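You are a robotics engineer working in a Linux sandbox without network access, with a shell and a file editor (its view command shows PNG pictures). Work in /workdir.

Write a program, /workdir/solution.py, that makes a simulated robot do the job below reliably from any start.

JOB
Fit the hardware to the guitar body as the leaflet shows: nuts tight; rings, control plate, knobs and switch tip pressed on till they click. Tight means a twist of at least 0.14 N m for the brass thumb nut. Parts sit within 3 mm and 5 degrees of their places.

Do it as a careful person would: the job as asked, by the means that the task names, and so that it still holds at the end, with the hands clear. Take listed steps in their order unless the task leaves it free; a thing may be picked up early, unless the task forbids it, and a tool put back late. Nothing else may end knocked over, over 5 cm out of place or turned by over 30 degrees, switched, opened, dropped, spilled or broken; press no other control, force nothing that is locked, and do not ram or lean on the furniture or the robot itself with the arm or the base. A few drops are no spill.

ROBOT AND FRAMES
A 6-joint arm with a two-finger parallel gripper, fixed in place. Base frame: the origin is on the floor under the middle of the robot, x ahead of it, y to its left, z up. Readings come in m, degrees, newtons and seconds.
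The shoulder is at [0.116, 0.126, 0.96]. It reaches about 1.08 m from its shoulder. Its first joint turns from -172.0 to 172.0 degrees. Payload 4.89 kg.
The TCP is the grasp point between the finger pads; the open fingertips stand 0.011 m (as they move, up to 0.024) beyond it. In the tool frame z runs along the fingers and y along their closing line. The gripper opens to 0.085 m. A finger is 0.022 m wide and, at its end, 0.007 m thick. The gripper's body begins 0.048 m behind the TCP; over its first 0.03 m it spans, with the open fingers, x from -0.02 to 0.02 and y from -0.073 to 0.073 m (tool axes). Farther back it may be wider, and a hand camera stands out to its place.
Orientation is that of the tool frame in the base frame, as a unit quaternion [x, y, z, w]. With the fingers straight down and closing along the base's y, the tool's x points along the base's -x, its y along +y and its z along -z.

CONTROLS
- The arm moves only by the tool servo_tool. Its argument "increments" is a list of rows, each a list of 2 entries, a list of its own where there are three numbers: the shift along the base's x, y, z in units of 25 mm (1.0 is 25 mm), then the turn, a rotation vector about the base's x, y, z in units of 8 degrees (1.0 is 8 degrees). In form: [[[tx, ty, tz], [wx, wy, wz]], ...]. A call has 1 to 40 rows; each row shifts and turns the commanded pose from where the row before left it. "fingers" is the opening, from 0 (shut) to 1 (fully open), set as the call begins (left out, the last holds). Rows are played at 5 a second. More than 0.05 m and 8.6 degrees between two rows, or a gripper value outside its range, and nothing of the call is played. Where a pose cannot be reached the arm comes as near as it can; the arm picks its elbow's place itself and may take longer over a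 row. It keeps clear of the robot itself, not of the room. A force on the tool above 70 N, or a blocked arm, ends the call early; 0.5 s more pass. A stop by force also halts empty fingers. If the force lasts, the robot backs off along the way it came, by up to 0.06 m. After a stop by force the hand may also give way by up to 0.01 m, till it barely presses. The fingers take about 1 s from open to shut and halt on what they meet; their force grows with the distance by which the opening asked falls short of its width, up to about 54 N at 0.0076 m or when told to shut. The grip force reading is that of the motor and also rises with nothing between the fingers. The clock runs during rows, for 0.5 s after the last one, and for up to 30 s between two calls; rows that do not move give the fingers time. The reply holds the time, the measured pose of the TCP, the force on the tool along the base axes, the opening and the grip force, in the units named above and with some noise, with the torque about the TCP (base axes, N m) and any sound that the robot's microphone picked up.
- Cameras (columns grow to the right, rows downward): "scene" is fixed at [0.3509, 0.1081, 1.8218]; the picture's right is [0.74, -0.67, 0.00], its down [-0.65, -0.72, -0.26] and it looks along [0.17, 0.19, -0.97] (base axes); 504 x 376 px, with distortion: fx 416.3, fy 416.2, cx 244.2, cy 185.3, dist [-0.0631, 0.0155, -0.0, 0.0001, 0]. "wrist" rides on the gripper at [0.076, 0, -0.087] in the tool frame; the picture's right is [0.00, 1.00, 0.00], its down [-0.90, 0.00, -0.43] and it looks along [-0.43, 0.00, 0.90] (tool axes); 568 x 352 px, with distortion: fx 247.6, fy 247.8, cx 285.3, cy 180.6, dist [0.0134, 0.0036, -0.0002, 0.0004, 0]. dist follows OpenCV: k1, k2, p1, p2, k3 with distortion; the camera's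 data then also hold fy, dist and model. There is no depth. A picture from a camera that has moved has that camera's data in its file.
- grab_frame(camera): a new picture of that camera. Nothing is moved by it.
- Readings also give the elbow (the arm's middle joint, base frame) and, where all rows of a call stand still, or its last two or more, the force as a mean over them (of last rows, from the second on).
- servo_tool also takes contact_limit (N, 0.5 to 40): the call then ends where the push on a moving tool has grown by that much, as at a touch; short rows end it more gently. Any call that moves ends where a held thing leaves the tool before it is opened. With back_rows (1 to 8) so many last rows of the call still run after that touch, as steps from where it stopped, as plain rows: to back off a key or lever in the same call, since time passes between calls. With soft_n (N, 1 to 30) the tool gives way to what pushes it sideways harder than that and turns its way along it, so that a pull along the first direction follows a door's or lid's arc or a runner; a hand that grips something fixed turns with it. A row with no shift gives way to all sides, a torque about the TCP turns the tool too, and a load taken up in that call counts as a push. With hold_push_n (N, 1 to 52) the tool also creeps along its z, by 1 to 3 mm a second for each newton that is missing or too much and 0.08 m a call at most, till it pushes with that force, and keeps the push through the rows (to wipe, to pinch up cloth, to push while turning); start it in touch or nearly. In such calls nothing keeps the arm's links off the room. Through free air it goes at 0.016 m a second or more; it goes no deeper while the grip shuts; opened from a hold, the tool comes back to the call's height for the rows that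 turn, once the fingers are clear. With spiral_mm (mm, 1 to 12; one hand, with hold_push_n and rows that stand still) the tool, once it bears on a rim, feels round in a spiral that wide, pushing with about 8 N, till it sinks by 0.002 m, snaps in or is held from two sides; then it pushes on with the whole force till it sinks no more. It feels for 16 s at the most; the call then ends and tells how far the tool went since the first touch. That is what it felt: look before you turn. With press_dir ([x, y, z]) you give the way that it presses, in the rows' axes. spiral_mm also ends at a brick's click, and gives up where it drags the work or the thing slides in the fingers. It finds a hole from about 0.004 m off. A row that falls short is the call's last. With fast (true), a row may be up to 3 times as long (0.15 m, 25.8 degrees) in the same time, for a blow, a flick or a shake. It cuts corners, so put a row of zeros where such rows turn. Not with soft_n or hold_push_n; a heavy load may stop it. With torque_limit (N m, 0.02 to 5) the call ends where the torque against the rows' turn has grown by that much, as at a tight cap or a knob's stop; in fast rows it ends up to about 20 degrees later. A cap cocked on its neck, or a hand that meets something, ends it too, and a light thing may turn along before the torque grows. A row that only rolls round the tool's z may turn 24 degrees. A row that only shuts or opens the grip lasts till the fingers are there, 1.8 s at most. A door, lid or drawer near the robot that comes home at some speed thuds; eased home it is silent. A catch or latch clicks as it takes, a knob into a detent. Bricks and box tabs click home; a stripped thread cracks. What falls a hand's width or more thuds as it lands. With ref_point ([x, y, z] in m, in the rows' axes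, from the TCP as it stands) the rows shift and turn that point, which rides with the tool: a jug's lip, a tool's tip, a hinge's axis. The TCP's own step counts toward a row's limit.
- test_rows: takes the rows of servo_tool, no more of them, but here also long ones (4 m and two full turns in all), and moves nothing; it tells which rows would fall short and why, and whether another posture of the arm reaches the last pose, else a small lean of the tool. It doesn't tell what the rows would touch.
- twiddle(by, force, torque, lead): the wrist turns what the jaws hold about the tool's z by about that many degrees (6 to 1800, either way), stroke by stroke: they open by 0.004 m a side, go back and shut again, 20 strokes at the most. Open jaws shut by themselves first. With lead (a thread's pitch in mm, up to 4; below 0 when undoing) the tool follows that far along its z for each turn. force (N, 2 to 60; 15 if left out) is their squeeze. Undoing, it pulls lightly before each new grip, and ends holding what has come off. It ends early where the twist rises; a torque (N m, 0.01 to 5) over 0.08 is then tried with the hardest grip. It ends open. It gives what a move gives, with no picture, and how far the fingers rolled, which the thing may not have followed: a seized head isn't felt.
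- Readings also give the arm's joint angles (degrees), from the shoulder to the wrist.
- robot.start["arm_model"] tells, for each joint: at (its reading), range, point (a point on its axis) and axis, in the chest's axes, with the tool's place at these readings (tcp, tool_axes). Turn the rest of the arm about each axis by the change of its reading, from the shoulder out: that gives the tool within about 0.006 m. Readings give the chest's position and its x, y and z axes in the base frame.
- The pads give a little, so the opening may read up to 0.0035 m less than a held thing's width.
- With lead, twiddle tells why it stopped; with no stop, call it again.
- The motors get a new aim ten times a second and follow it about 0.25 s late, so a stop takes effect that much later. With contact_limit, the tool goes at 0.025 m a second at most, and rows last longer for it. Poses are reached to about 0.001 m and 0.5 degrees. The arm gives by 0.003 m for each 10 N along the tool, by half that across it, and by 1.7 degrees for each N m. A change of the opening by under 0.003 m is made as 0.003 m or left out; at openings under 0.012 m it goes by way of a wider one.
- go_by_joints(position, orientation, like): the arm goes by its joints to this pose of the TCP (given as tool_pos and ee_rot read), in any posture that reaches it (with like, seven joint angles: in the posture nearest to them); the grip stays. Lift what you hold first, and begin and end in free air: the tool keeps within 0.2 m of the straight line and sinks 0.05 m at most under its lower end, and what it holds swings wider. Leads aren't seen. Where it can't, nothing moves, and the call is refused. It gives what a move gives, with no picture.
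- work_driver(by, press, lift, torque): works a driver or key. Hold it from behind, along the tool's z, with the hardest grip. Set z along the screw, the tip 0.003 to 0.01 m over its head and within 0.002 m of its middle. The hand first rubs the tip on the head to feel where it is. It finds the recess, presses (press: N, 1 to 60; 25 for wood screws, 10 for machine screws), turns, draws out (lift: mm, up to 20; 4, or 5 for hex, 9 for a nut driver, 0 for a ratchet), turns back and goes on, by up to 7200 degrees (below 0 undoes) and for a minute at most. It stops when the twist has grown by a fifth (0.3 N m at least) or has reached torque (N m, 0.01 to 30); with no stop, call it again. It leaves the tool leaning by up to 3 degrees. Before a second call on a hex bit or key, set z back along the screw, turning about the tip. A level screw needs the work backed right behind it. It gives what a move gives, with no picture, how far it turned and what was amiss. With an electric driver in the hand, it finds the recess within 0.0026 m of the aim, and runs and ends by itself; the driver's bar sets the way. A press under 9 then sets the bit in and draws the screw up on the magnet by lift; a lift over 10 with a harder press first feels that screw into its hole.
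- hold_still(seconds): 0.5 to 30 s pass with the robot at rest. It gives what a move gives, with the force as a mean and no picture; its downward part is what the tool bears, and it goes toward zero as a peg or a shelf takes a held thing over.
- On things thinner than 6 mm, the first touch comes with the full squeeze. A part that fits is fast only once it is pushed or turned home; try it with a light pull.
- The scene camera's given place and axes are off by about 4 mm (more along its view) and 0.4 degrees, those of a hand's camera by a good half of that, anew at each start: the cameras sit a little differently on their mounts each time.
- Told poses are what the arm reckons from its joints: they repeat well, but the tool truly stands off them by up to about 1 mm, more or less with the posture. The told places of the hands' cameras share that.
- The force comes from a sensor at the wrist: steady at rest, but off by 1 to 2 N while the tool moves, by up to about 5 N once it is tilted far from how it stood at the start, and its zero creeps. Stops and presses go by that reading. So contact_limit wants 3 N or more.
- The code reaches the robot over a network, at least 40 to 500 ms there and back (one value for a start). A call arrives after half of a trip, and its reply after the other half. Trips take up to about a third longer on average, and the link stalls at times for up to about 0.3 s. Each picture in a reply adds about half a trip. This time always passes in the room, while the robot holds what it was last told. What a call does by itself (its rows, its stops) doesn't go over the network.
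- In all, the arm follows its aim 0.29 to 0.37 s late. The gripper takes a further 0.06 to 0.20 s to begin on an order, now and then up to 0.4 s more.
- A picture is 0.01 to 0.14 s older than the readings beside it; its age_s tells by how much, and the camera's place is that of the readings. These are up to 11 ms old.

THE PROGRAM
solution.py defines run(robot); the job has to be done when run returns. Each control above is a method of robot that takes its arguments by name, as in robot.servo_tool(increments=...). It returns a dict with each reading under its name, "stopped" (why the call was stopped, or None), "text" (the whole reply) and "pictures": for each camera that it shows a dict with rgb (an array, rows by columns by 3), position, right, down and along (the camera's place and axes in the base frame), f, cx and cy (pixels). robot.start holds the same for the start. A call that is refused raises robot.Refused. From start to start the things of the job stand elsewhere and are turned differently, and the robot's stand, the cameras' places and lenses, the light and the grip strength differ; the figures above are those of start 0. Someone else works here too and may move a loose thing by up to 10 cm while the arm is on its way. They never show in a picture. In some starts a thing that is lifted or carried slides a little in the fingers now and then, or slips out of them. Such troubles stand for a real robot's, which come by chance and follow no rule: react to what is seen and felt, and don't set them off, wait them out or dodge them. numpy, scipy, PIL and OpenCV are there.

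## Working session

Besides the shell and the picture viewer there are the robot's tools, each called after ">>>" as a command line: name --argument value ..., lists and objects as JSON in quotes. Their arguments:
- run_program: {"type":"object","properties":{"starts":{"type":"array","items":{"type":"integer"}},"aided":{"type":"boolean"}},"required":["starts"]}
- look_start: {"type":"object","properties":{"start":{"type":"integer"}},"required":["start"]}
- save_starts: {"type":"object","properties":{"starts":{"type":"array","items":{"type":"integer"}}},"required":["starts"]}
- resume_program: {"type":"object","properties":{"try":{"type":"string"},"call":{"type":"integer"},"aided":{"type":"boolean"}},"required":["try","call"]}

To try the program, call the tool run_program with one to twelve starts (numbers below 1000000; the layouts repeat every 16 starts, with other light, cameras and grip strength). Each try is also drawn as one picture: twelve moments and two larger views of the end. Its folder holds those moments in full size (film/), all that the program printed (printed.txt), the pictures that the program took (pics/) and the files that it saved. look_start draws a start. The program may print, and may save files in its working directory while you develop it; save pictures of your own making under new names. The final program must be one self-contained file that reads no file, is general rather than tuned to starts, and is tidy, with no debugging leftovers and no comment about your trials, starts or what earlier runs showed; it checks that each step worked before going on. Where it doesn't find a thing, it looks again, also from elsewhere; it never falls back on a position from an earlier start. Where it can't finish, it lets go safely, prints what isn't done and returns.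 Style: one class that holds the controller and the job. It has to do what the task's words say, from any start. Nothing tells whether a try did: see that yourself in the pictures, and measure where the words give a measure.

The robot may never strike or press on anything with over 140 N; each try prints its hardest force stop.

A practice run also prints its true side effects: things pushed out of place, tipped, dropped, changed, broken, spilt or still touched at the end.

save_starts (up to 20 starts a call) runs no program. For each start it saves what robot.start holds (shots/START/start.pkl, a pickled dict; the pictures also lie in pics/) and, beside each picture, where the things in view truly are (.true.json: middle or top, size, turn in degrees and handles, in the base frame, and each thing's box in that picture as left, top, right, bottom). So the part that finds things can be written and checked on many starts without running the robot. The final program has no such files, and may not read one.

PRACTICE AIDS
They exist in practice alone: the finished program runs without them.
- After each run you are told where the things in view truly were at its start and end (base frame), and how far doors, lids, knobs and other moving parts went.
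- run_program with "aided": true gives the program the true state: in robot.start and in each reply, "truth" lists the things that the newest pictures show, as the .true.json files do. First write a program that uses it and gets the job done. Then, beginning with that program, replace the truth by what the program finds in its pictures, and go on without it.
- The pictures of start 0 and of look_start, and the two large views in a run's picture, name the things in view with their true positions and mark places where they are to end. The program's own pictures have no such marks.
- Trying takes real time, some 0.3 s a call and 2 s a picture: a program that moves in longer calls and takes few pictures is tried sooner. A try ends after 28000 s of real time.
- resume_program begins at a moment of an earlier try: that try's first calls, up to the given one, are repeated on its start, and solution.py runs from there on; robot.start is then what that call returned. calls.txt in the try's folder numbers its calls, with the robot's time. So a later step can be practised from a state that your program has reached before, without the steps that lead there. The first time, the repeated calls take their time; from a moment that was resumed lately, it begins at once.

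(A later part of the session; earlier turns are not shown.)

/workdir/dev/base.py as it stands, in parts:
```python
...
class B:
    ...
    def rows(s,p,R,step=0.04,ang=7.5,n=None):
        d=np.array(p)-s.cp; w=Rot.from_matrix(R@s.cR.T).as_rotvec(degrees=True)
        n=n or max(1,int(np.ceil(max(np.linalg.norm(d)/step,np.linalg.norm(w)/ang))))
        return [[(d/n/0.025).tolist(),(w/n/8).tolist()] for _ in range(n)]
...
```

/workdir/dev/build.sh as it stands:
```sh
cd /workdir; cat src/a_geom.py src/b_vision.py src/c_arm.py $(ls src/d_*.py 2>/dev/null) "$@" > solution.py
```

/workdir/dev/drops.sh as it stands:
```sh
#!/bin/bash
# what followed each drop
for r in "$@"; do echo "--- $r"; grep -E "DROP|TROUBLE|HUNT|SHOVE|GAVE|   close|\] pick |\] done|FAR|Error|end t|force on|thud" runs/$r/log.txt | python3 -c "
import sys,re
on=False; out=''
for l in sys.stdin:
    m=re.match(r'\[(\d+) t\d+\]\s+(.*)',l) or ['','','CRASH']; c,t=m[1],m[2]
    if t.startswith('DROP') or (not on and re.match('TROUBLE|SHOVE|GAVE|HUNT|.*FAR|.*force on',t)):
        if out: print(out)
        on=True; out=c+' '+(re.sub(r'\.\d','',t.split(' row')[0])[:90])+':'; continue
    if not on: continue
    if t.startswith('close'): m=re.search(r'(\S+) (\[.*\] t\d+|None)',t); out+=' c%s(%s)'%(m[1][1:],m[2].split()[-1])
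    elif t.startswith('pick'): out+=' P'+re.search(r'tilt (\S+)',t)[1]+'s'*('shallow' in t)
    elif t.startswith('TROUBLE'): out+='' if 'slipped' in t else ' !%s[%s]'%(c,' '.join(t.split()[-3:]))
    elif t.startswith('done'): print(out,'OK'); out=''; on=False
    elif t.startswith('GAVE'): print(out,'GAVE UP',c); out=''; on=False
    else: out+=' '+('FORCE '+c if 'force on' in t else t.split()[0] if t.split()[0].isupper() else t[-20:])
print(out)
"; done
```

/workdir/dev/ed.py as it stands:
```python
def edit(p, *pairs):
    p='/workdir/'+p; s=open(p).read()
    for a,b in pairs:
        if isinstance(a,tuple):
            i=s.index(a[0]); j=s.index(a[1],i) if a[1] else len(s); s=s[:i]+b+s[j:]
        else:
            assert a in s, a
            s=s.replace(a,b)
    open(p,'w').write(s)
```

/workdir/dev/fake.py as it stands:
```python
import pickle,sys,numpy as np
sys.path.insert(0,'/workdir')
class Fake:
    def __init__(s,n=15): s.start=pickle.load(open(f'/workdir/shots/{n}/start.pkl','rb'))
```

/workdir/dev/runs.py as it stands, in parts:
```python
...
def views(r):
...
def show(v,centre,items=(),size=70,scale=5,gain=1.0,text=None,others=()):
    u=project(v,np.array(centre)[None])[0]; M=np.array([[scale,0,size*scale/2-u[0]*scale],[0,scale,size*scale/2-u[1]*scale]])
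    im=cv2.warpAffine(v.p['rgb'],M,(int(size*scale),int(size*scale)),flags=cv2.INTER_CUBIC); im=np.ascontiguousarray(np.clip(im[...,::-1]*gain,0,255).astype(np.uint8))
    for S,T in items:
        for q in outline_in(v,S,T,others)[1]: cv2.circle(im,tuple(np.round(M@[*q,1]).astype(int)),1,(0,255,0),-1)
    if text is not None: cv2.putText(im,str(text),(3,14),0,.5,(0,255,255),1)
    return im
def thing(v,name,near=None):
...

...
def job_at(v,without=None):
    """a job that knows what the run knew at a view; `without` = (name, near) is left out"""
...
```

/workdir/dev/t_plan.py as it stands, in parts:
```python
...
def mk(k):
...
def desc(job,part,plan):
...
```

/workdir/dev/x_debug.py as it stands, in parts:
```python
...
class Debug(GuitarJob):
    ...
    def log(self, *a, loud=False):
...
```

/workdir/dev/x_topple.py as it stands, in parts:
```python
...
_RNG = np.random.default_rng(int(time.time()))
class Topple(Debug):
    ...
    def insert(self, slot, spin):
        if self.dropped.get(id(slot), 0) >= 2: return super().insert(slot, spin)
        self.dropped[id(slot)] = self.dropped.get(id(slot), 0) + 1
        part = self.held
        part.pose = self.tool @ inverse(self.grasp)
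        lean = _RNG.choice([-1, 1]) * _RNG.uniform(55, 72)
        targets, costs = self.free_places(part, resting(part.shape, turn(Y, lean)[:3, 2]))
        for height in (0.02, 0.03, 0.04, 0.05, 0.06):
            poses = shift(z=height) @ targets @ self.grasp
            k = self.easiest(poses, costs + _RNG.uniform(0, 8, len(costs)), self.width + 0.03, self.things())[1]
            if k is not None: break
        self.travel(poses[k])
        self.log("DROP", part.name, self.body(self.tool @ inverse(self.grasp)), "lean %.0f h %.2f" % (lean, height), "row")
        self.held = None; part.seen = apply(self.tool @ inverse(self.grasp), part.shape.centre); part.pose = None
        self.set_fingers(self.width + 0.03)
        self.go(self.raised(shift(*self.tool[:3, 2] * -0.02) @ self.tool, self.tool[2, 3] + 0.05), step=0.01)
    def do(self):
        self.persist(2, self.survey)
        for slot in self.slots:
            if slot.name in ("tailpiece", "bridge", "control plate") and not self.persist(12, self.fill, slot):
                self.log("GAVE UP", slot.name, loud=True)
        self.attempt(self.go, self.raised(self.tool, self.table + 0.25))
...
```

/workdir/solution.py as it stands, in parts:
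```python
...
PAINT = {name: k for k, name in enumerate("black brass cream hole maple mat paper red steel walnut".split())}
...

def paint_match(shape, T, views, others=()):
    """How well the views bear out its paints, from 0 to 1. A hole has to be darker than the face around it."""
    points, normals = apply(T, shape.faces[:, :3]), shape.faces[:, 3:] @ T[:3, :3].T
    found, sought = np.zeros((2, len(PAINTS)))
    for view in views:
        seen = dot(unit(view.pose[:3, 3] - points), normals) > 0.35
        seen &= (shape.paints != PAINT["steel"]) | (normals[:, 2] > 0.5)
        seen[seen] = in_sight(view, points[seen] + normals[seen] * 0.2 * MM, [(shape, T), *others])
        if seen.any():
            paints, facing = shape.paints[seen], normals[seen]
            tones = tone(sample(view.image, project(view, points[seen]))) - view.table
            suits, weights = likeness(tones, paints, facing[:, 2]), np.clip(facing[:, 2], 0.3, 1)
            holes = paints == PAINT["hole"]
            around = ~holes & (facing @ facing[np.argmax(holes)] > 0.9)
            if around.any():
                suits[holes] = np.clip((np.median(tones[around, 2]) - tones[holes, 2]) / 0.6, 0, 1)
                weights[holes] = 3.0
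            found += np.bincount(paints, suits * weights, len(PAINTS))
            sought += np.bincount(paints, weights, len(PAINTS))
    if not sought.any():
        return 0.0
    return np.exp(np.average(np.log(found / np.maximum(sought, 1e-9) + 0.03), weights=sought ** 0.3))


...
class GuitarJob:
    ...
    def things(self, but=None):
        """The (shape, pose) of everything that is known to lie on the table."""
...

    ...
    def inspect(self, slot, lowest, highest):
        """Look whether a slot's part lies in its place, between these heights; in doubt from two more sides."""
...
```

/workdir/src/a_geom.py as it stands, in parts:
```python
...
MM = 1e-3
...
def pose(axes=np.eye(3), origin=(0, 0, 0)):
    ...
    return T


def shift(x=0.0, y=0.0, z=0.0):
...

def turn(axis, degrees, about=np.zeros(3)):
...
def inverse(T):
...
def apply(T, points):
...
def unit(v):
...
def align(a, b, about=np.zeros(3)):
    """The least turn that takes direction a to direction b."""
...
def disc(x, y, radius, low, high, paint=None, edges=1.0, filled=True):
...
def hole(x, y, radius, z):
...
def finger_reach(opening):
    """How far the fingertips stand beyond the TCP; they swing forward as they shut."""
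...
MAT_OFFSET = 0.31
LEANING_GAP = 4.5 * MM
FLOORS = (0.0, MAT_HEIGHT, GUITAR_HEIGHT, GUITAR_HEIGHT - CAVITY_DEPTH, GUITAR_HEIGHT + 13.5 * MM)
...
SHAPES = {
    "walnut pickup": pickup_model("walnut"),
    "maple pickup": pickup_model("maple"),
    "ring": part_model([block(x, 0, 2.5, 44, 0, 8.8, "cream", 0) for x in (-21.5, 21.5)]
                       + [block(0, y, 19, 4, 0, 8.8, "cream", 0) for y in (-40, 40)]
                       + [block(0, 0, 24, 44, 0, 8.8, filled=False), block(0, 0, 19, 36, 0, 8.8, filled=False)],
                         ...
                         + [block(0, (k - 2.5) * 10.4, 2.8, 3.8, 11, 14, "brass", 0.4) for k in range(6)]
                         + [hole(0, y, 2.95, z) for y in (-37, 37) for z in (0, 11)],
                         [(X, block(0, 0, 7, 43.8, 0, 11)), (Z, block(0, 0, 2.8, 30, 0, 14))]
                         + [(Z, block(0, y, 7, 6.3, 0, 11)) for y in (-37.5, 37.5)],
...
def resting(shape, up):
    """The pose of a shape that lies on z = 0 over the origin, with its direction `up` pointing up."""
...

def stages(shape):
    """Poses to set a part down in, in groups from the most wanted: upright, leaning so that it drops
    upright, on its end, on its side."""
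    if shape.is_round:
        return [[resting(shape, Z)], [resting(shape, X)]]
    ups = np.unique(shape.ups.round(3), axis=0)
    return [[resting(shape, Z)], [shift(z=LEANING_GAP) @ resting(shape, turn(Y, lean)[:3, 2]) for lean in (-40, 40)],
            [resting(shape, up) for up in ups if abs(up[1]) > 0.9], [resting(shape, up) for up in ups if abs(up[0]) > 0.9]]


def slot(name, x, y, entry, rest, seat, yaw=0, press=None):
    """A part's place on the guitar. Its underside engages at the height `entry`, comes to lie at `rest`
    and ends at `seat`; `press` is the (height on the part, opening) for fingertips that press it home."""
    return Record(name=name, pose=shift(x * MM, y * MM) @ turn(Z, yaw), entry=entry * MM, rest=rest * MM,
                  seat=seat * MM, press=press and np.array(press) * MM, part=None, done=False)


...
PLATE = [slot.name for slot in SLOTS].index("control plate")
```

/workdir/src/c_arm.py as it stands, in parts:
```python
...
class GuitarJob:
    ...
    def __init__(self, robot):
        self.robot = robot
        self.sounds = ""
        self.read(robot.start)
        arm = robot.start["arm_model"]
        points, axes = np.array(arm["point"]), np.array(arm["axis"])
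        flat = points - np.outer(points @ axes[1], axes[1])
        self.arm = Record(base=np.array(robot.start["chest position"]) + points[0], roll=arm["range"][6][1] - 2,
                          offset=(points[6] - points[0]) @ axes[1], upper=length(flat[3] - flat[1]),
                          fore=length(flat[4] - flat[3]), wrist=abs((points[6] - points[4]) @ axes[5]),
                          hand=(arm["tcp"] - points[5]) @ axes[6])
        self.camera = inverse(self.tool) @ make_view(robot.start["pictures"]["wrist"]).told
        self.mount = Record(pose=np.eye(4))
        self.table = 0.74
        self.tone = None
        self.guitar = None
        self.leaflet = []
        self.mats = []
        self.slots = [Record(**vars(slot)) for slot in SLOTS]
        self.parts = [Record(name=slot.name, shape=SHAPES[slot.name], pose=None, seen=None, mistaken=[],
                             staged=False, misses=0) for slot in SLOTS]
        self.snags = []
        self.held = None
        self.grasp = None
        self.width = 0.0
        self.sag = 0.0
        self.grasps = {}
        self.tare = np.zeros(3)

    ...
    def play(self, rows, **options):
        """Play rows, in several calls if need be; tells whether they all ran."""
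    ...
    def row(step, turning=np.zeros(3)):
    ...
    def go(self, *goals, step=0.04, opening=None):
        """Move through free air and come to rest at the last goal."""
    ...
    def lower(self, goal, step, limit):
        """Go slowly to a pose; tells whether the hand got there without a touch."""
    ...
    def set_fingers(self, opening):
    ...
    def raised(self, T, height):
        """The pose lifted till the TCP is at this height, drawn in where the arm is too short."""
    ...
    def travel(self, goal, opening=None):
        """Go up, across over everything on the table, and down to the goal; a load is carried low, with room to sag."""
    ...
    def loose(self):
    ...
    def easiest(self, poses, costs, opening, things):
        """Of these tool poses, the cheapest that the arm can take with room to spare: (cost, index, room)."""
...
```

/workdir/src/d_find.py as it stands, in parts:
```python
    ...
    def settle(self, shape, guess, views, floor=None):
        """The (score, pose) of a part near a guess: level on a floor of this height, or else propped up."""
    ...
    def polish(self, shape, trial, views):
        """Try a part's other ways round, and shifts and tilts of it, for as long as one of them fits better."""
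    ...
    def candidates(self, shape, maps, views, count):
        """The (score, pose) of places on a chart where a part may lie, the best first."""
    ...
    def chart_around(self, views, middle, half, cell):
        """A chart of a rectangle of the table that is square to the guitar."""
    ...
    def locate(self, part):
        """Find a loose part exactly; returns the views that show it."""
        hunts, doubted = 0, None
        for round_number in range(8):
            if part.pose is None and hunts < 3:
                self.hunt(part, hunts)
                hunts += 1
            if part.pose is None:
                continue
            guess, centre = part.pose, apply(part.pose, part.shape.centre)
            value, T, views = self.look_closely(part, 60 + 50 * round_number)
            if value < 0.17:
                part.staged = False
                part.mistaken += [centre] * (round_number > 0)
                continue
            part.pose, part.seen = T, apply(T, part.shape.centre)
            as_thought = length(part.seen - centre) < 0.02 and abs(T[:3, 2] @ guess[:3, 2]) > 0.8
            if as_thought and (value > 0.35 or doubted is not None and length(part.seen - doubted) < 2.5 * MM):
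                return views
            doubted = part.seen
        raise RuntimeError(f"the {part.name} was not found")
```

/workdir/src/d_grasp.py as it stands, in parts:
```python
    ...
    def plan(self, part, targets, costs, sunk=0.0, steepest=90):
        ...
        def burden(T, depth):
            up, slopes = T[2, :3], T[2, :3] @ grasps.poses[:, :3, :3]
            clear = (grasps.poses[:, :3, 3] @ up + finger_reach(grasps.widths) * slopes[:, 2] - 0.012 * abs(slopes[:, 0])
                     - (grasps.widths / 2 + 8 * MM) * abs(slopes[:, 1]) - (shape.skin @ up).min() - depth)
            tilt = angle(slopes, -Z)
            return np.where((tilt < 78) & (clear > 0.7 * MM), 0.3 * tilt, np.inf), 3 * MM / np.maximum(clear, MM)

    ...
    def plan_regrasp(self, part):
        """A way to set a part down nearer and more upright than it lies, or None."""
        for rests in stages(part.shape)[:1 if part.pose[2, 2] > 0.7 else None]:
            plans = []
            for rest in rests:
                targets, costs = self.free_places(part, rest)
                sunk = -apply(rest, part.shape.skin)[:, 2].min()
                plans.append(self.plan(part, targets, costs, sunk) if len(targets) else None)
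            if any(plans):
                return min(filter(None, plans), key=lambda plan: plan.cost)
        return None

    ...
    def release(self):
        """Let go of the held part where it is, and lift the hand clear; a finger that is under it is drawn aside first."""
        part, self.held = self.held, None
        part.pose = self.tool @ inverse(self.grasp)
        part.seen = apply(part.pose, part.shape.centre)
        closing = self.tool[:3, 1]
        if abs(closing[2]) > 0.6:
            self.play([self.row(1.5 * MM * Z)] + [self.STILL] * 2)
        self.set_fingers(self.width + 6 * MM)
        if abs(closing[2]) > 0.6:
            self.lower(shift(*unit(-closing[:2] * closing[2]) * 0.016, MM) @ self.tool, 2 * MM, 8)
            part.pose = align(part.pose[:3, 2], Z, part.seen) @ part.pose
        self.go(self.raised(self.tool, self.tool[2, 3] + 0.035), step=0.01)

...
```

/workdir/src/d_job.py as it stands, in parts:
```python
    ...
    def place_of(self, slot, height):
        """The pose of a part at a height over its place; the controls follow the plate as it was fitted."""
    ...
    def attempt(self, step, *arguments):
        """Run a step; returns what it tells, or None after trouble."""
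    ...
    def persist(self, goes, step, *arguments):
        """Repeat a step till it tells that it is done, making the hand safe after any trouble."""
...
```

```bash
cd /workdir; bash dev/drops.sh 028_start6 028_start8; sed -n '/==== fill bridge/,/GAVE/p' runs/028_start6/log.txt | grep -v "reply\|guitar \|cand" | cut -c1-185 | head -70
```

```text
--- 028_start6
42 TROUBLE the tailpiece has slipped out of the fingers: HUNT c.73(t0) P0/0
60 DROP tailpiece [-341, 61, -3] lean 56 h 02: HUNT c.73(t0) P0/0 OK
163 inhand [0, 0, 0] [0, 0, 0] [08, 07, 03, 02, 04, 0, 04, 08, 09] w13 FAR 08: c.59(t89) c.78(t89) P0/50 c.34(t90) c.63(t89) P0/50 c.36(t89) c.49(t89) P0/50 0.18] w13.9 FAR 0.29 c.58(t90) c.79(t89) P0/50 c.34(t90) c.68(t89) P0/50 c.36(t89) c.51(t90) P0/50 0.26] w13.9 FAR 0.26 c.54(t90) c.70(t89) P0/50 c.36(t89) c.52(t89) P0/50 0.16] w13.9 FAR 0.25 c.57(t90) c.73(t90) P0/50 GAVE UP 416
429 TROUBLE the control plate has slipped out of the fingers: HUNT c.75(t0) P0/0 HUNT c.73(t0) P0/0
469 DROP control plate [-349, 30, 9] lean 69 h 03: HUNT c.70(t0) P0/0 OK

--- 028_start8
43 DROP tailpiece [-327, -89, -4] lean -56 h 02: HUNT c.57(t90) P0/50 c.74(t4) P5/0
87 DROP tailpiece [14, -48, 38] lean 70 h 03: HUNT c.66(t0) P0/0 OK
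467 GAVE UP bridge: c.61(t0) P0/0
482 DROP control plate [-325, -11, 8] lean 69 h 03: HUNT c.59(t0) P0/0
501 DROP control plate [-294, -15, -1] lean -61 h 02: HUNT c.62(t0) P0/0 OK

[93 t235] ==== fill bridge
[99 t251]    close bridge 0.57 [0.414, 0.687, 0.746] t90 3
[99 t251] pick bridge [0.414, 0.687, 0.746] t90 c75 w14+12 tilt 16/50 tip [-0.7, 0.0, 7.0] shallow
[103 t287]    lower [-405.8, 23.7, 19.4] -> [-405.8, 23.5, -9.0] free F [0.2, 0.7, -0.2]
[104 t290]    lower [-405.8, 23.5, -9.0] -> [-405.8, 23.6, -13.4] free F [0.1, 0.8, 0.4]
[107 t295]    picked w13.9 edges [0.65, 0.59] moved [-0.0, -0.3, 0.3] off [-0.2, 0.0, 0.6, 0.0, 0.2, 0.0]
[107 t295] set_down [-212.0, -146.5, -31.0] [1.0, 0.0, 1.0]
[109 t301]    inhand [-0.5, -0.0, -0.0] [0.0, -0.3, 0.1] [0.54, 0.47, 0.46, 0.51, 0.52, 0.59, 0.46, 0.63, 0.33] w13.9 
[111 t306]    lower [-150.6, -147.2, 16.5, -31.2, -31.4] -> [-149.6, -146.3, -27.6, -31.2, -31.4] free F [-0.1, 0.2, 0.3]
[112 t308]    lower [-149.6, -146.3, -27.6, -31.2, -31.4] -> [-149.8, -146.2, -34.7, -31.2, -30.8] touch F [0.0, -0.1, 0.6]
[115 t314]    lower [-211.8, -159.3, -12.9] -> [-211.9, -175.1, -11.9] free F [0.0, 0.2, 0.8]
[116 t316] staged  cpu 66
[116 t316] ==== fill bridge
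[120 t324]    close bridge 0.35 [0.45, 0.444, 0.746] t89 2
[126 t347]    close bridge 0.72 [0.45, 0.444, 0.746] t89 3
[126 t347] pick bridge [0.45, 0.444, 0.746] t89 c42 w14+12 tilt 0/50 tip [-0.7, 0.0, 7.0] 
[131 t375]    lower [-212.6, -135.3, 20.1] -> [-212.3, -135.2, -7.4] free F [-0.8, -0.3, 0.3]
[134 t380]    picked w13.9 edges [0.73, 0.54] moved [0.0, -0.3, 0.1] off [0.4, 0.0, -0.1, 0.0, 0.0, 0.0]
[134 t380] set_down [-212.0, -146.5, -31.0] [1.0, 0.0, 1.0]
[136 t384]    inhand [-0.2, -0.0, -0.0] [0.0, -0.4, 0.2] [0.57, 0.55, 0.46, 0.47, 0.48, 0.53, 0.48, 0.56, 0.33] w13.9 
[138 t389]    lower [-150.1, -147.7, 16.5, -31.3, -31.5] -> [-150.2, -145.9, -28.3, -30.8, -31.4] free F [-0.2, 0.2, -0.3]
[139 t392]    lower [-150.2, -145.9, -28.3, -30.8, -31.4] -> [-150.2, -145.3, -35.5, -30.8, -31.4] touch F [-0.2, 0.5, 0.8]
[142 t398]    lower [-212.6, -159.7, -12.5] -> [-213.5, -175.5, -12.0] free F [0.2, 0.1, 0.9]
[143 t399] staged  cpu 27
[143 t399] ==== fill bridge
[147 t407]    close bridge 0.35 [0.45, 0.444, 0.746] t89 2
[153 t430]    close bridge 0.50 [0.45, 0.444, 0.746] t90 3
[153 t430] pick bridge [0.45, 0.444, 0.746] t90 c42 w14+12 tilt 0/50 tip [-0.7, 0.0, 7.0] 
[158 t457]    lower [-212.4, -135.3, 20.3] -> [-212.7, -135.1, -7.2] free F [0.3, 0.0, 0.8]
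[161 t462]    picked w13.9 edges [0.66, 0.5] moved [0.0, 0.4, -0.1] off [0.4, 0.0, -0.3, 0.0, -0.2, 0.0]
[161 t462] set_down [-212.0, -146.5, -31.0] [1.0, 0.0, 1.0]
[163 t470]    inhand [0.0, 0.0, 0.0] [0.0, 0.0, 0.0] [0.28, 0.27, 0.23, 0.22, 0.24, 0.2, 0.24, 0.18, 0.19] w13.9 FAR 0.28
[165 t475]    lower [-151.8, -147.2, 15.8, -30.9, -31.5] -> [-149.9, -145.8, -26.4, -30.9, -31.5] free F [-0.6, 0.3, 0.6]
[166 t478]    lower [-149.9, -145.8, -26.4, -30.9, -31.5] -> [-149.9, -146.1, -35.3, -31.2, -31.1] touch F [0.0, 0.4, 1.4]
[169 t484]    lower [-211.4, -160.0, -12.7] -> [-212.1, -176.1, -12.0] free F [-0.1, -0.1, 0.8]
[170 t486] staged  cpu 26
[170 t486] ==== fill bridge
[174 t495]    close bridge 0.59 [0.451, 0.443, 0.746] t89 2
[180 t516]    close bridge 0.78 [0.451, 0.443, 0.746] t89 3
[180 t516] pick bridge [0.451, 0.443, 0.746] t89 c42 w14+12 tilt 0/50 tip [-0.7, 0.0, 7.0] 
[185 t540]    lower [-211.6, -135.3, 20.6] -> [-210.6, -135.7, -7.7] free F [-0.3, 0.2, 0.0]
[188 t545]    picked w13.9 edges [0.7, 0.58] moved [0.0, 0.4, -0.2] off [-0.4, 0.0, 0.3, 0.0, -0.2, 0.0]
[188 t545] set_down [-208.0, -146.5, -31.0] [1.0, 0.0, 1.0]
[190 t552]    inhand [-0.5, -0.4, -0.1] [-0.0, -0.4, 0.1] [0.62, 0.6, 0.5, 0.47, 0.43, 0.48, 0.55, 0.54, 0.41] w13.9 
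[192 t557]    lower [-147.5, -147.0, 15.7, -30.9, -31.2] -> [-146.7, -145.7, -27.0, -31.2, -31.8] free F [0.1, -0.2, 0.1]
[193 t560]    lower [-146.7, -145.7, -27.0, -31.2, -31.8] -> [-146.3, -146.3, -35.0, -31.2, -31.8] touch F [0.3, 0.1, 0.9]
[196 t566]    lower [-208.1, -160.0, -12.6] -> [-209.1, -176.3, -12.5] free F [-0.3, 0.1, 0.6]
[197 t568] staged  cpu 20
[197 t568] ==== fill bridge
[201 t578]    close bridge 0.34 [0.455, 0.442, 0.746] t90 2
[207 t600]    close bridge 0.63 [0.455, 0.442, 0.746] t89 3
[207 t600] pick bridge [0.455, 0.442, 0.746] t89 c42 w14+12 tilt 0/50 tip [-0.7, 0.0, 7.0] 
[214 t630]    lower [-207.1, -133.0, 20.0] -> [-206.6, -133.3, -7.5] free F [0.6, -0.3, 0.2]
[217 t636]    picked w13.9 edges [0.73, 0.56] moved [0.0, -0.4, -0.0] off [0.1, 0.0, -0.2, 0.0, -0.1, 0.0]
[217 t636] set_down [-208.0, -146.5, -31.0] [1.0, 0.0, 1.0]
[219 t640]    inhand [-0.4, -0.0, -0.0] [0.0, -0.2, 0.1] [0.57, 0.54, 0.45, 0.46, 0.46, 0.54, 0.48, 0.57, 0.32] w13.9 
[221 t644]    lower [-145.9, -147.8, 16.4, -31.3, -31.5] -> [-146.3, -146.3, -26.8, -31.0, -31.5] free F [0.0, 0.1, 0.1]
[222 t647]    lower [-146.3, -146.3, -26.8, -31.0, -31.5] -> [-146.6, -145.8, -35.2, -31.2, -31.0] touch F [-0.4, -0.3, 0.8]
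[225 t653]    lower [-208.8, -159.7, -12.7] -> [-208.9, -175.5, -11.8] free F [0.1, 0.6, 0.9]
[226 t655] staged  cpu 26
[226 t655] ==== fill bridge
[230 t663]    close bridge 0.36 [0.453, 0.442, 0.746] t89 2
[236 t686]    close bridge 0.49 [0.453, 0.442, 0.746] t89 3
[236 t686] pick bridge [0.453, 0.442, 0.746] t89 c42 w14+12 tilt 0/50 tip [-0.7, 0.0, 7.0] 
[240 t711]    lower [-208.4, -136.0, 20.6] -> [-208.8, -135.5, -8.0] free F [-0.3, -0.2, -0.3]
[244 t718]    picked w13.9 edges [0.66, 0.5] moved [0.0, -0.1, 0.2] off [-0.6, 0.0, -0.1, 0.0, 0.1, 0.0]
[244 t718] set_down [-208.0, -146.5, -31.0] [1.0, 0.0, 1.0]
[246 t726]    inhand [0.0, 0.0, 0.0] [0.0, 0.0, 0.0] [0.29, 0.22, 0.22, 0.21, 0.23, 0.19, 0.25, 0.21, 0.18] w13.9 FAR 0.29
[248 t730]    lower [-147.1, -146.4, 15.7, -31.1, -31.7] -> [-146.3, -146.5, -26.2, -30.8, -31.1] free F [0.2, -0.1, 0.1]
[249 t733]    lower [-146.3, -146.5, -26.2, -30.8, -31.1] -> [-145.9, -146.7, -35.4, -31.2, -31.2] touch F [0.2, -0.3, 0.8]
```

```bash
cd /workdir && cat > dev/t9.py <<'E'
import sys,time; sys.path.insert(0,'/workdir/dev')
from runs import *
V=views('028_start6'); S=SHAPES['bridge']; rows=[]
for cs in ((122,124,126,136),(149,151,153,163),(176,178,180,190)):
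    T=thing(V[[c for c in V.calls if c>cs[2]][0]],'bridge'); ims=[]
    for c in cs:
        v=V[c]; P=v.e['held'][1] if v.e['held'] else T
        ims.append(show(v,apply(P,S.centre),[],size=150,scale=2.2,text='%d up%s'%(c,np.round(P[:3,2],1))))
    rows.append(np.hstack(ims))
cv2.imwrite('dev/a.png',np.vstack(rows))
E
python3 dev/t9.py
```

```text
(no output)
```

View /workdir/dev/a.png

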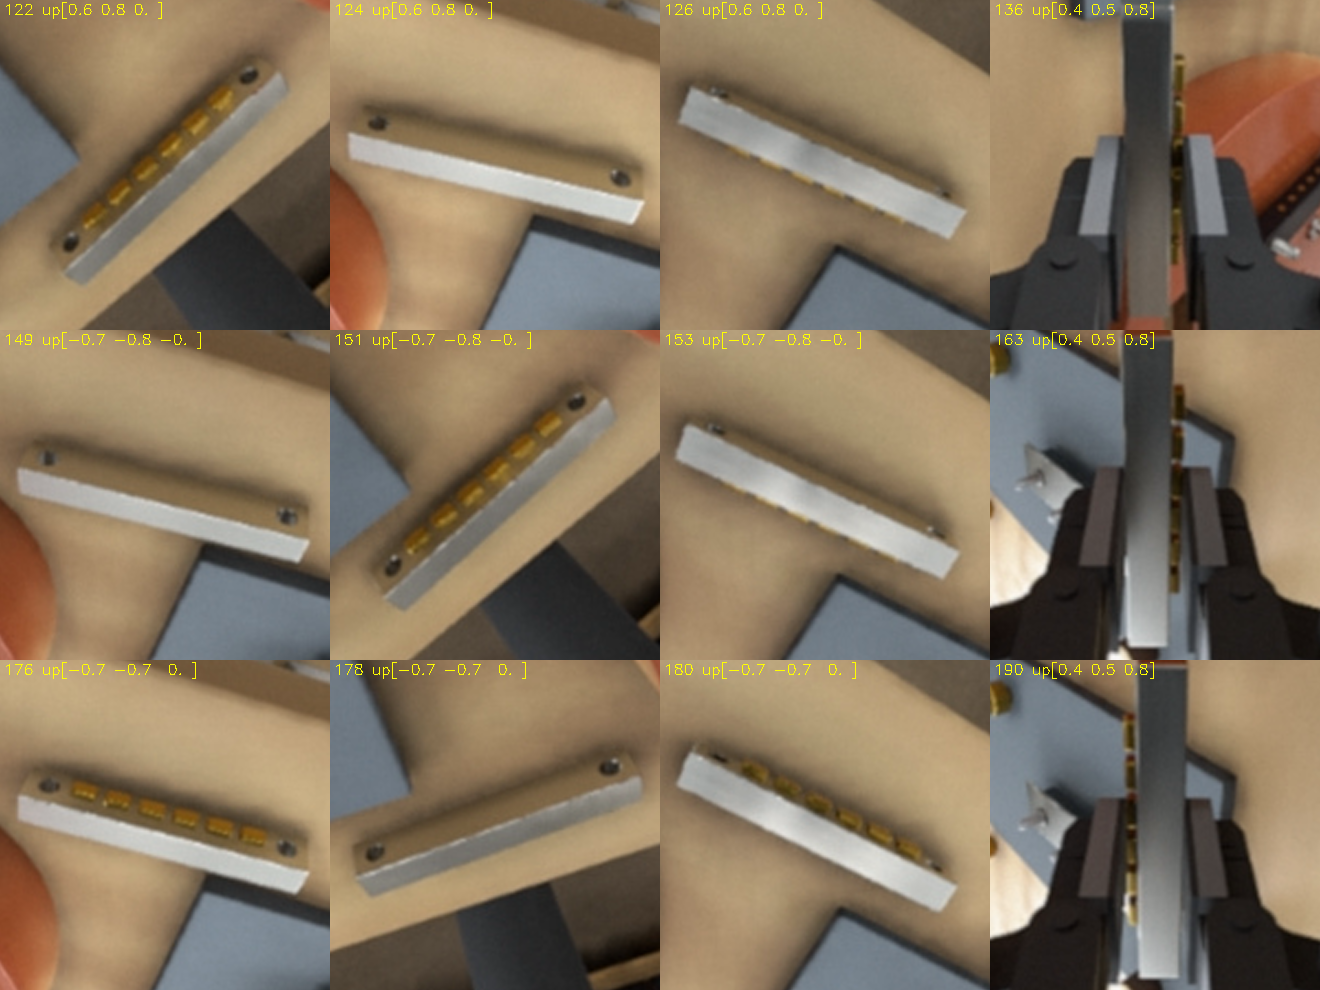

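```bash
cd /workdir && bash dev/build.sh; cat > dev/t9.py <<'E'
import sys,time; sys.path.insert(0,'/workdir/dev')
from runs import *
V=views('028_start6'); S=SHAPES['bridge']
def d(t,G): return "%.2f z%s c%s"%(t[0],np.round(t[1][:3,2],1),np.round((apply(t[1],S.centre)-apply(G,S.centre))*1e3,1))
G=thing(V[128],'bridge')
for cs in ((149,151,153),(145,147)):
    vs=[V[c] for c in cs]; job=job_at(vs[0],('bridge',G[:3,3])); c=apply(G,S.centre)
    maps=job.chart_around(vs,c,(S.radius+.03,)*2,MM)
    C=job.candidates(S,maps,vs,1); print(cs,[d(t,G) for t in C]); print('true',d(job.settle(S,G,vs,0.0),G))
    for t in C[:2]:
        print('  polish',d(job.polish(S,t,vs),G))
        for about in (7,5.5):
            print('     ',about,[d(job.settle(S,t[1]@turn(a,180,about*MM*Z),vs,0.0),G) for a in (X,Y)])
E
python3 dev/t9.py
```

```text
(149, 151, 153) ['0.43 z[0.7 0.8 0. ] c[2.2 2.4 0.1]', '0.11 z[-0. -0. -1.] c[ 2.1  2.4 -0. ]', '0.08 z[ 0. -0.  1.] c[ 3.4  2.7 -0.2]', '0.07 z[ 0. -0.  1.] c[-11.1  19.7  -0.4]', '0.04 z[ 0.7 -0.7 -0. ] c[ 7.9 33.6  8.8]', '0.03 z[-0.  0. -1.] c[ 9.7 40.8  8.8]', '0.02 z[ 1.  -0.3 -0. ] c[57.7  1.4 76.6]', '-0.01 z[0.8 0.6 0. ] c[-10.3  35.2  36.6]']
true 0.43 z[0.7 0.8 0. ] c[2.2 2.4 0.1]
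  polish 0.43 z[0.7 0.8 0. ] c[2.2 2.4 0.1]
      7 ['0.31 z[-0.7 -0.8 -0. ] c[0.2 0.1 0.1]', '0.31 z[-0.7 -0.8  0. ] c[0.2 0.1 0.1]']
      5.5 ['0.31 z[-0.7 -0.8 -0. ] c[0.2 0.1 0.1]', '0.31 z[-0.7 -0.8  0. ] c[0.2 0.1 0.1]']
  polish 0.11 z[-0. -0. -1.] c[ 2.1  2.4 -0. ]
      7 ['0.08 z[ 0. -0.  1.] c[ 3.3  2.7 -0.2]', '0.08 z[ 0. -0.  1.] c[ 3.3  2.7 -0.2]']
      5.5 ['0.08 z[ 0. -0.  1.] c[ 3.3  2.7 -0.2]', '0.08 z[ 0. -0.  1.] c[ 3.3  2.7 -0.2]']
(145, 147) ['0.35 z[-0.7 -0.8  0. ] c[ 0.2  0.4 -0.2]', '0.12 z[-0. -0. -1.] c[ 2.2  2.6 -0.2]', '0.09 z[0. 0. 1.] c[ 2.6  3.6 -0.2]', '0.06 z[-0. -0.  1.] c[13.3 31.1  8.8]', '0.05 z[-0.7  0.7 -0. ] c[-34.8  51.3  36.6]', '0.01 z[-0.8 -0.6 -0. ] c[-9.4 38.4  8.8]', '-0.01 z[ 0.7 -0.7  0. ] c[-18.   61.4  45.6]', '-0.01 z[ 0.   0.2 -1. ] c[-16.1  46.7  13.4]']
true 0.36 z[0.7 0.8 0. ] c[ 2.2  2.6 -0.2]
  polish 0.35 z[-0.7 -0.8  0. ] c[ 0.2  0.4 -0.2]
      7 ['0.36 z[0.7 0.8 0. ] c[ 2.2  2.6 -0.2]', '0.36 z[0.7 0.8 0. ] c[ 2.2  2.6 -0.2]']
      5.5 ['0.36 z[0.7 0.8 0. ] c[ 2.2  2.6 -0.2]', '0.36 z[0.7 0.8 0. ] c[ 2.2  2.6 -0.2]']
  polish 0.22 z[-0. -0. -1.] c[ 9.4 -3.7 -0.2]
      7 ['0.09 z[0. 0. 1.] c[ 2.6  3.6 -0.2]', '0.09 z[0. 0. 1.] c[ 2.6  3.6 -0.2]']
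      5.5 ['0.09 z[0. 0. 1.] c[ 2.6  3.6 -0.2]', '0.09 z[0. 0. 1.] c[ 2.6  3.6 -0.2]']
```

```bash
cd /workdir && cat > dev/t9.py <<'E'
import sys,time,inspect; sys.path.insert(0,'/workdir/dev')
from runs import *
import solution
src=inspect.getsource(solution.paint_match).replace("def paint_match","def pm").replace("    if not sought.any():","    return {n:(round(found[k]/sought[k],2),round(sought[k])) for n,k in PAINT.items() if sought[k]}\n    if 0:")
exec(src,solution.__dict__)
V=views('027_start3'); S=SHAPES['bridge']
for cs in ((346,348,350),(352,354,356),(303,305,307)):
    vs=[V[c] for c in cs]; G=thing(V[346] if cs[0]>340 else vs[0],'bridge'); job=job_at(vs[0],('bridge',G[:3,3])); 
    for name,g in (('true',G),('flip',G@turn(Y,180,np.array([0,0,.0055])))):
        v,T=job.settle(S,g,vs,0.0 if cs[0]>340 else .009); o=job.things()
        print(cs,name,"%.2f"%v,solution.pm(S,T,vs,o),[solution.pm(S,T,[w],o).get('brass') for w in vs])
V=views('028_start6'); G=thing(V[128],'bridge'); vs=[V[c] for c in (149,151,153)]; job=job_at(vs[0],('bridge',G[:3,3]))
for name,g in (('true',G),('flip',G@turn(Y,180,np.array([0,0,.0055])))):
    v,T=job.settle(S,g,vs,0.0); o=job.things(); print(name,"%.2f"%v,solution.pm(S,T,vs,o),[solution.pm(S,T,[w],o).get('brass') for w in vs])
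E
python3 dev/t9.py | sed 's/np.float64//g'
```

```text
(346, 348, 350) true 0.21 {'brass': ((0.4), 11), 'hole': ((0.06), 7), 'steel': ((0.67), 36)} [((0.38), 10), None, ((0.52), 1)]
(346, 348, 350) flip 0.28 {'brass': ((0.16), 10), 'hole': ((0.95), 7), 'steel': ((0.67), 36)} [None, ((0.16), 10), None]
(352, 354, 356) true 0.28 {'brass': ((0.42), 11), 'hole': ((0.22), 7), 'steel': ((0.7), 36)} [None, ((0.4), 10), ((0.61), 1)]
(352, 354, 356) flip 0.29 {'brass': ((0.16), 10), 'hole': ((0.95), 7), 'steel': ((0.7), 36)} [((0.16), 10), None, None]
(303, 305, 307) true 0.20 {'brass': ((0.44), 11), 'hole': ((0.05), 7), 'steel': ((0.71), 36)} [((0.43), 10), None, ((0.49), 1)]
(303, 305, 307) flip 0.20 {'brass': ((0.05), 10), 'hole': ((0.75), 7), 'steel': ((0.71), 36)} [None, ((0.05), 10), None]
true 0.43 {'brass': ((0.5), 28), 'hole': ((0.66), 7), 'steel': ((0.75), 234)} [None, ((0.81), 16), ((0.09), 12)]
flip 0.31 {'brass': ((0.15), 28), 'hole': ((0.76), 7), 'steel': ((0.75), 234)} [((0.15), 16), None, ((0.14), 12)]
```

```bash
cd /workdir && cat > /tmp/e.py <<'E'
import sys; sys.path.insert(0,'/workdir/dev')
from ed import edit
edit('src/a_geom.py',
('''                         + [hole(0, y, 2.95, z) for y in (-37, 37) for z in (0, 11)],
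''','''                         + [disc(0, y, 2.95, z, z, filled=False) for y in (-37, 37) for z in (0, 11)],
'''),('LEANING_GAP = 4.5 * MM','LEANING_GAP = 2.8 * MM'))
edit('src/d_find.py',('''            doubted = part.seen
''','''            doubted, part.staged = part.seen, part.staged and as_thought
'''))
edit('src/d_grasp.py',
('''        if abs(closing[2]) > 0.6:
            self.play([self.row(1.5 * MM * Z)] + [self.STILL] * 2)
        self.set_fingers(self.width + 6 * MM)
        if abs(closing[2]) > 0.6:
            self.lower(shift(*unit(-closing[:2] * closing[2]) * 0.016, MM) @ self.tool, 2 * MM, 8)
            part.pose = align(part.pose[:3, 2], Z, part.seen) @ part.pose
''','''        if abs(closing[2]) > 0.6:
            self.set_fingers(self.width + 4 * MM)
            self.lower(shift(*unit(-closing[:2] * closing[2]) * 0.016, MM) @ self.tool, 2 * MM, 8)
            part.pose = align(part.pose[:3, 2], Z, part.seen) @ part.pose
        else:
            self.set_fingers(self.width + 6 * MM)
'''))
E
python3 /tmp/e.py; bash dev/build.sh; python3 dev/t9.py | sed 's/np.float64//g' | cut -c1-60; cat > dev/t9.py <<'E'
from t_plan import *
for k in (6,8,0,3):
  for name,ups in (('bridge',(X,)),('tailpiece',(X,)),('control plate',(unit(np.array([92.,0,40])),))):
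    for up in ups:
        job=mk(k); part=[p for p in job.parts if p.name==name][0]; S=part.shape
        for s in job.slots:
            if s.name==name: break
            q=[p for p in job.loose() if p.name==s.name][0]; q.pose=job.place_of(s,s.seat); s.part=q
        c=apply(part.pose,S.centre); yaw=np.degrees(np.arctan2(part.pose[1,1],part.pose[0,1]))-90
        if part.pose[2,2]>.7: part.pose=shift(c[0],c[1],job.table+.009)@turn(Z,yaw)@resting(S,up)
        t0=time.time()
        plan=job.plan_regrasp(part)
        print(k,name[:6],np.round(up,1),plan and desc(job,part,plan)+' shallow'*int(plan.shallow)+' at %s up %s'%(np.round(apply(inverse(job.guitar),plan.target[:3,3])*1e3).astype(int),np.round(plan.target[2,:3],1)),'%.1fs'%(time.time()-t0),flush=True)
E
cd dev; python3 t9.py; cd ..; sed -n '/==== fill bridge/,/GAVE/p' runs/028_start8/log.txt | grep "pick \|set_down\|close" | cut -c1-125 | head -12
```

```text
(346, 348, 350) true 0.33 {'brass': ((0.4), 11), 'steel': ((
(346, 348, 350) flip 0.23 {'brass': ((0.16), 10), 'steel': (
(352, 354, 356) true 0.35 {'brass': ((0.42), 11), 'steel': (
(352, 354, 356) flip 0.24 {'brass': ((0.16), 10), 'steel': (
(303, 305, 307) true 0.32 {'brass': ((0.44), 11), 'steel': (
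(303, 305, 307) flip 0.16 {'brass': ((0.05), 10), 'steel': (
true 0.43 {'brass': ((0.5), 28), 'steel': ((0.75), 234)} [No
flip 0.29 {'brass': ((0.15), 28), 'steel': ((0.75), 234)} [(
6 bridge [1. 0. 0.] c74 w11+12 tilt 8/50 cam 41/61 tip [ 2 42  6] at [-417   30  -33] up [0.6 0.  0.8] 19.3s
6 tailpi [1. 0. 0.] c43 w12+12 tilt 0/50 cam 41/61 tip [1 0 6] at [-344   62  -22] up [0.6 0.  0.8] 2.9s
6 contro [0.9 0.  0.4] c55 w13+12 tilt 25/51 cam 38/56 tip [  2 -16   7] at [-297   -8  -22] up [0.6 0.  0.8] 3.6s
8 bridge [1. 0. 0.] c63 w11+12 tilt 0/50 cam 41/61 tip [ 3 42  6] at [-306 -110  -24] up [0.6 0.  0.8] 7.9s
8 tailpi [1. 0. 0.] c46 w12+12 tilt 0/50 cam 41/61 tip [1 0 6] at [-289 -110  -22] up [0.6 0.  0.8] 3.2s
8 contro [0.9 0.  0.4] c55 w13+12 tilt 25/51 cam 38/57 tip [  2 -16   7] at [-308  -55  -22] up [0.6 0.  0.8] 3.6s
0 bridge [1. 0. 0.] c60 w11+12 tilt 0/50 cam 41/61 tip [  3 -42   6] at [-365   74  -24] up [0.6 0.  0.8] 15.3s
0 tailpi [1. 0. 0.] c44 w12+12 tilt 5/50 cam 36/58 tip [2 0 6] at [-308   78  -22] up [0.6 0.  0.8] 5.2s
0 contro [0.9 0.  0.4] c55 w13+12 tilt 25/51 cam 38/56 tip [ 2 16  7] at [-308   -7  -22] up [0.6 0.  0.8] 4.4s
3 bridge [1. 0. 0.] c63 w14+12 tilt 0/50 cam 41/61 tip [0 0 7] shallow at [-36 -79   7] up [0.6 0.  0.8] 10.1s
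3 tailpi [1. 0. 0.] c51 w12+12 tilt 5/50 cam 36/58 tip [2 0 6] at [-301    0  -22] up [0.6 0.  0.8] 7.8s
3 contro [0.9 0.  0.4] c55 w13+12 tilt 25/51 cam 38/56 tip [  2 -16   7] at [-300  -79  -22] up [0.6 0.  0.8] 3.5s
[132 t338]    close bridge 0.53 [0.357, 0.712, 0.747] t90 3
[132 t338] pick bridge [0.357, 0.712, 0.747] t90 c50 w14+12 tilt 0/50 tip [0.3, -0.0, 7.0] shallow
[140 t379] set_down [-306.3, -109.9, -22.0] [1.0, 0.0, 1.0]
[153 t408]    close bridge 0.34 [0.436, 0.633, 0.755] t95 2
[159 t433]    close bridge 0.62 [0.436, 0.633, 0.756] t90 3
[159 t433] pick bridge [0.436, 0.633, 0.756] t90 c48 w14+12 tilt 0/50 tip [0.3, -0.0, 7.0] shallow
[170 t480] set_down [-302.3, -109.9, -22.0] [1.0, 0.0, 1.0]
[183 t508]    close bridge 0.35 [0.436, 0.628, 0.756] t94 2
[189 t531]    close bridge 0.60 [0.436, 0.628, 0.756] t90 3
[189 t531] pick bridge [0.436, 0.628, 0.756] t90 c48 w14+12 tilt 0/50 tip [0.3, -0.0, 7.0] shallow
[200 t579] set_down [-302.3, -109.9, -22.0] [1.0, 0.0, 1.0]
[213 t606]    close bridge 0.36 [0.438, 0.629, 0.755] t94 2
```

```bash
cd /workdir && cat > /tmp/e.py <<'E'
import sys; sys.path.insert(0,'/workdir/dev')
from ed import edit
edit('src/a_geom.py',
(('def stages(shape):','def slot('),'''def stages(shape):
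    """Poses to set a part down in: those upright, leaning so that it drops upright, on its end and on its side."""
    if shape.is_round:
        return [resting(shape, Z)], [], [], [resting(shape, X)]
    ups = np.unique(shape.ups.round(3), axis=0)
    return ([resting(shape, Z)], [shift(z=LEANING_GAP) @ resting(shape, turn(Y, lean)[:3, 2]) for lean in (-40, 40)],
            *([resting(shape, up) for up in ups if abs(up[axis]) > 0.9] for axis in (1, 0)))


'''))
edit('src/c_arm.py',('staged=False, misses=0)','staged=False, leaned=False, misses=0)'))
edit('src/d_grasp.py',
('(grasps.widths / 2 + 8 * MM) * abs','(grasps.widths / 2 + 11 * MM) * abs'),
('''        for rests in stages(part.shape)[:1 if part.pose[2, 2] > 0.7 else None]:
''','''        upright, leaning, on_end, on_side = stages(part.shape)
        lesser = (on_end, leaning, on_side) if part.leaned else (leaning, on_end, on_side)
        for rests in (upright, *lesser) if part.pose[2, 2] < 0.7 else (upright,):
'''),
('''        if abs(closing[2]) > 0.6:
''','''        part.leaned = abs(closing[2]) > 0.6
        if part.leaned:
'''))
edit('dev/x_topple.py',('>= 2: return','>= 1 or slot.name != "bridge": return'),
('''    def do(self):
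''','''    def knock(self, part):
        self.locate(part); side = _RNG.choice([-1, 1])
        poses = np.array([part.pose @ shift(0.02 * s, y, 0.023 + finger_reach(0.0)) @ turn(Y, 180) @ turn(Z, spin) for spin in (90, 270) for s in (-1, 1) for y in (0, -0.036)])
        k = self.easiest(poses, np.array([0, 5] * 4) + _RNG.uniform(0, 3, 8), 0.0, self.things())[1]
        self.travel(shift(z=0.03) @ poses[k], 0.0); self.lower(poses[k], 0.005, 5)
        away = -np.sign(apply(inverse(part.pose), poses[k][:3, 3])[0]) * part.pose[:3, 0]
        self.go(shift(*away * 0.036, ) @ poses[k], step=0.008); self.go(self.raised(self.tool, self.tool[2, 3] + 0.04))
        self.log("DROP plate knocked row")
    def do(self):
'''),
('''            if slot.name in ("tailpiece", "bridge", "control plate") and not self.persist(12, self.fill, slot):
''','''            if slot.name == "control plate": self.attempt(self.knock, self.parts[PLATE])
            if slot.name in ("bridge", "control plate") and not self.persist(7, self.fill, slot):
'''))
E
python3 /tmp/e.py; bash dev/build.sh; cd dev; python3 t9.py | grep bridge; cd ..; bash dev/build.sh dev/x_debug.py dev/x_topple.py; python3 -c "import solution"
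```

```text
6 bridge [1. 0. 0.] c64 w11+12 tilt 0/50 cam 41/61 tip [ 3 38  6] at [-365   58  -24] up [0.6 0.  0.8] 1.2s
8 bridge [1. 0. 0.] c67 w11+12 tilt 0/50 cam 41/61 tip [ 3 38  6] at [-306 -110  -24] up [0.6 0.  0.8] 1.2s
0 bridge [1. 0. 0.] c64 w11+12 tilt 0/50 cam 41/61 tip [  3 -38   6] at [-365   74  -24] up [0.6 0.  0.8] 1.1s
3 bridge [1. 0. 0.] c66 w11+12 tilt 0/50 cam 41/61 tip [  3 -38   6] at [-387  -90  -24] up [0.6 0.  0.8] 1.3s
```

>>> run_program --starts '[6,8]'

```text
start 6: the program ran to its end; ended at 489 s after 184 calls; force stops 0; side effects: none; picture: runs/029_start6/film.png
truly, at the start (base frame, m): guitar body middle [0.697, 0.406, 0.773], turned -41.0 degrees; maple pickup middle [0.964, 0.274, 0.762], turned 3.0 degrees; walnut pickup middle [1.021, 0.2, 0.762], turned -51.0 degrees; bridge middle [0.412, 0.687, 0.747], turned -68.0 degrees; tailpiece middle [0.536, 0.67, 0.755], turned -45.0 degrees; pickup ring middle [0.869, 0.181, 0.753], turned -51.0 degrees; pickup ring middle [0.947, 0.137, 0.753], turned -75.0 degrees; brass thumb nut middle [0.556, 0.617, 0.755], turned -45.0 degrees; brass thumb nut middle [0.494, 0.79, 0.746], turned -86.0 degrees; control plate middle [0.456, 0.582, 0.764], turned -132.0 degrees; wooden knob middle [0.393, 0.513, 0.748], turned 113.0 degrees; wooden knob middle [0.376, 0.597, 0.757], turned 124.0 degrees; switch tip middle [0.597, 0.635, 0.755], turned 171.0 degrees; hardware board middle [0.488, 0.622, 0.744], turned -45.0 degrees
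truly, at the end (base frame, m): guitar body middle [0.697, 0.406, 0.773], turned -41.0 degrees; maple pickup middle [0.964, 0.274, 0.762], turned 3.0 degrees; walnut pickup middle [1.021, 0.2, 0.762], turned -51.0 degrees; bridge middle [0.651, 0.447, 0.791], turned 139.0 degrees; tailpiece middle [0.536, 0.67, 0.755], turned -45.0 degrees; pickup ring middle [0.869, 0.181, 0.753], turned -51.0 degrees; pickup ring middle [0.947, 0.137, 0.753], turned -75.0 degrees; brass thumb nut middle [0.557, 0.617, 0.755], turned -45.0 degrees; control plate middle [0.585, 0.378, 0.784], turned -41.0 degrees; wooden knob middle [0.393, 0.513, 0.748], turned 113.0 degrees; wooden knob middle [0.376, 0.597, 0.757], turned 124.0 degrees; switch tip middle [0.595, 0.634, 0.755], turned -157.0 degrees; hardware board middle [0.488, 0.622, 0.744], turned -45.0 degrees; guitar leaflet middle [0.929, 0.626, 0.873], turned -40.0 degrees
[184] end t489 cpu 121

start 8: the program ran to its end; ended at 472 s after 193 calls; force stops 0; side effects: none; picture: runs/029_start8/film.png
truly, at the start (base frame, m): guitar body middle [0.721, 0.488, 0.773], turned -45.0 degrees; maple pickup middle [0.951, 0.336, 0.762], turned -45.0 degrees; walnut pickup middle [1.066, 0.264, 0.76], turned -171.0 degrees; bridge middle [0.359, 0.71, 0.747], turned 114.0 degrees; tailpiece middle [0.523, 0.7, 0.755], turned 40.0 degrees; pickup ring middle [0.859, 0.244, 0.753], turned -45.0 degrees; pickup ring middle [0.916, 0.188, 0.753], turned -45.0 degrees; brass thumb nut middle [0.529, 0.605, 0.746], turned -22.0 degrees; brass thumb nut middle [0.503, 0.84, 0.746], turned -84.0 degrees; control plate middle [0.47, 0.675, 0.764], turned -45.0 degrees; wooden knob middle [0.393, 0.586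, 0.748], turned -131.0 degrees; wooden knob middle [0.536, 0.774, 0.757], turned -123.0 degrees; switch tip middle [0.376, 0.648, 0.755], turned -103.0 degrees
truly, at the end (base frame, m): guitar body middle [0.721, 0.488, 0.773], turned -45.0 degrees; maple pickup middle [0.951, 0.336, 0.762], turned -45.0 degrees; walnut pickup middle [1.066, 0.264, 0.76], turned -171.0 degrees; bridge middle [0.678, 0.533, 0.791], turned -45.0 degrees; tailpiece middle [0.523, 0.7, 0.755], turned 40.0 degrees; pickup ring middle [0.859, 0.244, 0.753], turned -45.0 degrees; pickup ring middle [0.916, 0.188, 0.753], turned -45.0 degrees; brass thumb nut middle [0.529, 0.605, 0.746], turned -22.0 degrees; brass thumb nut middle [0.503, 0.84, 0.746], turned -84.0 degrees; control plate middle [0.607, 0.468, 0.784], turned -45.0 degrees; wooden knob middle [0.38, 0.582, 0.748], turned -130.0 degrees; wooden knob middle [0.536, 0.774, 0.757], turned -123.0 degrees; switch tip middle [0.379, 0.647, 0.755], turned -18.0 degrees; hardware board middle [0.488, 0.693, 0.744], turned -45.0 degrees; guitar leaflet middle [0.929, 0.7, 0.873], turned -47.0 degrees
[193] end t472 cpu 123
```

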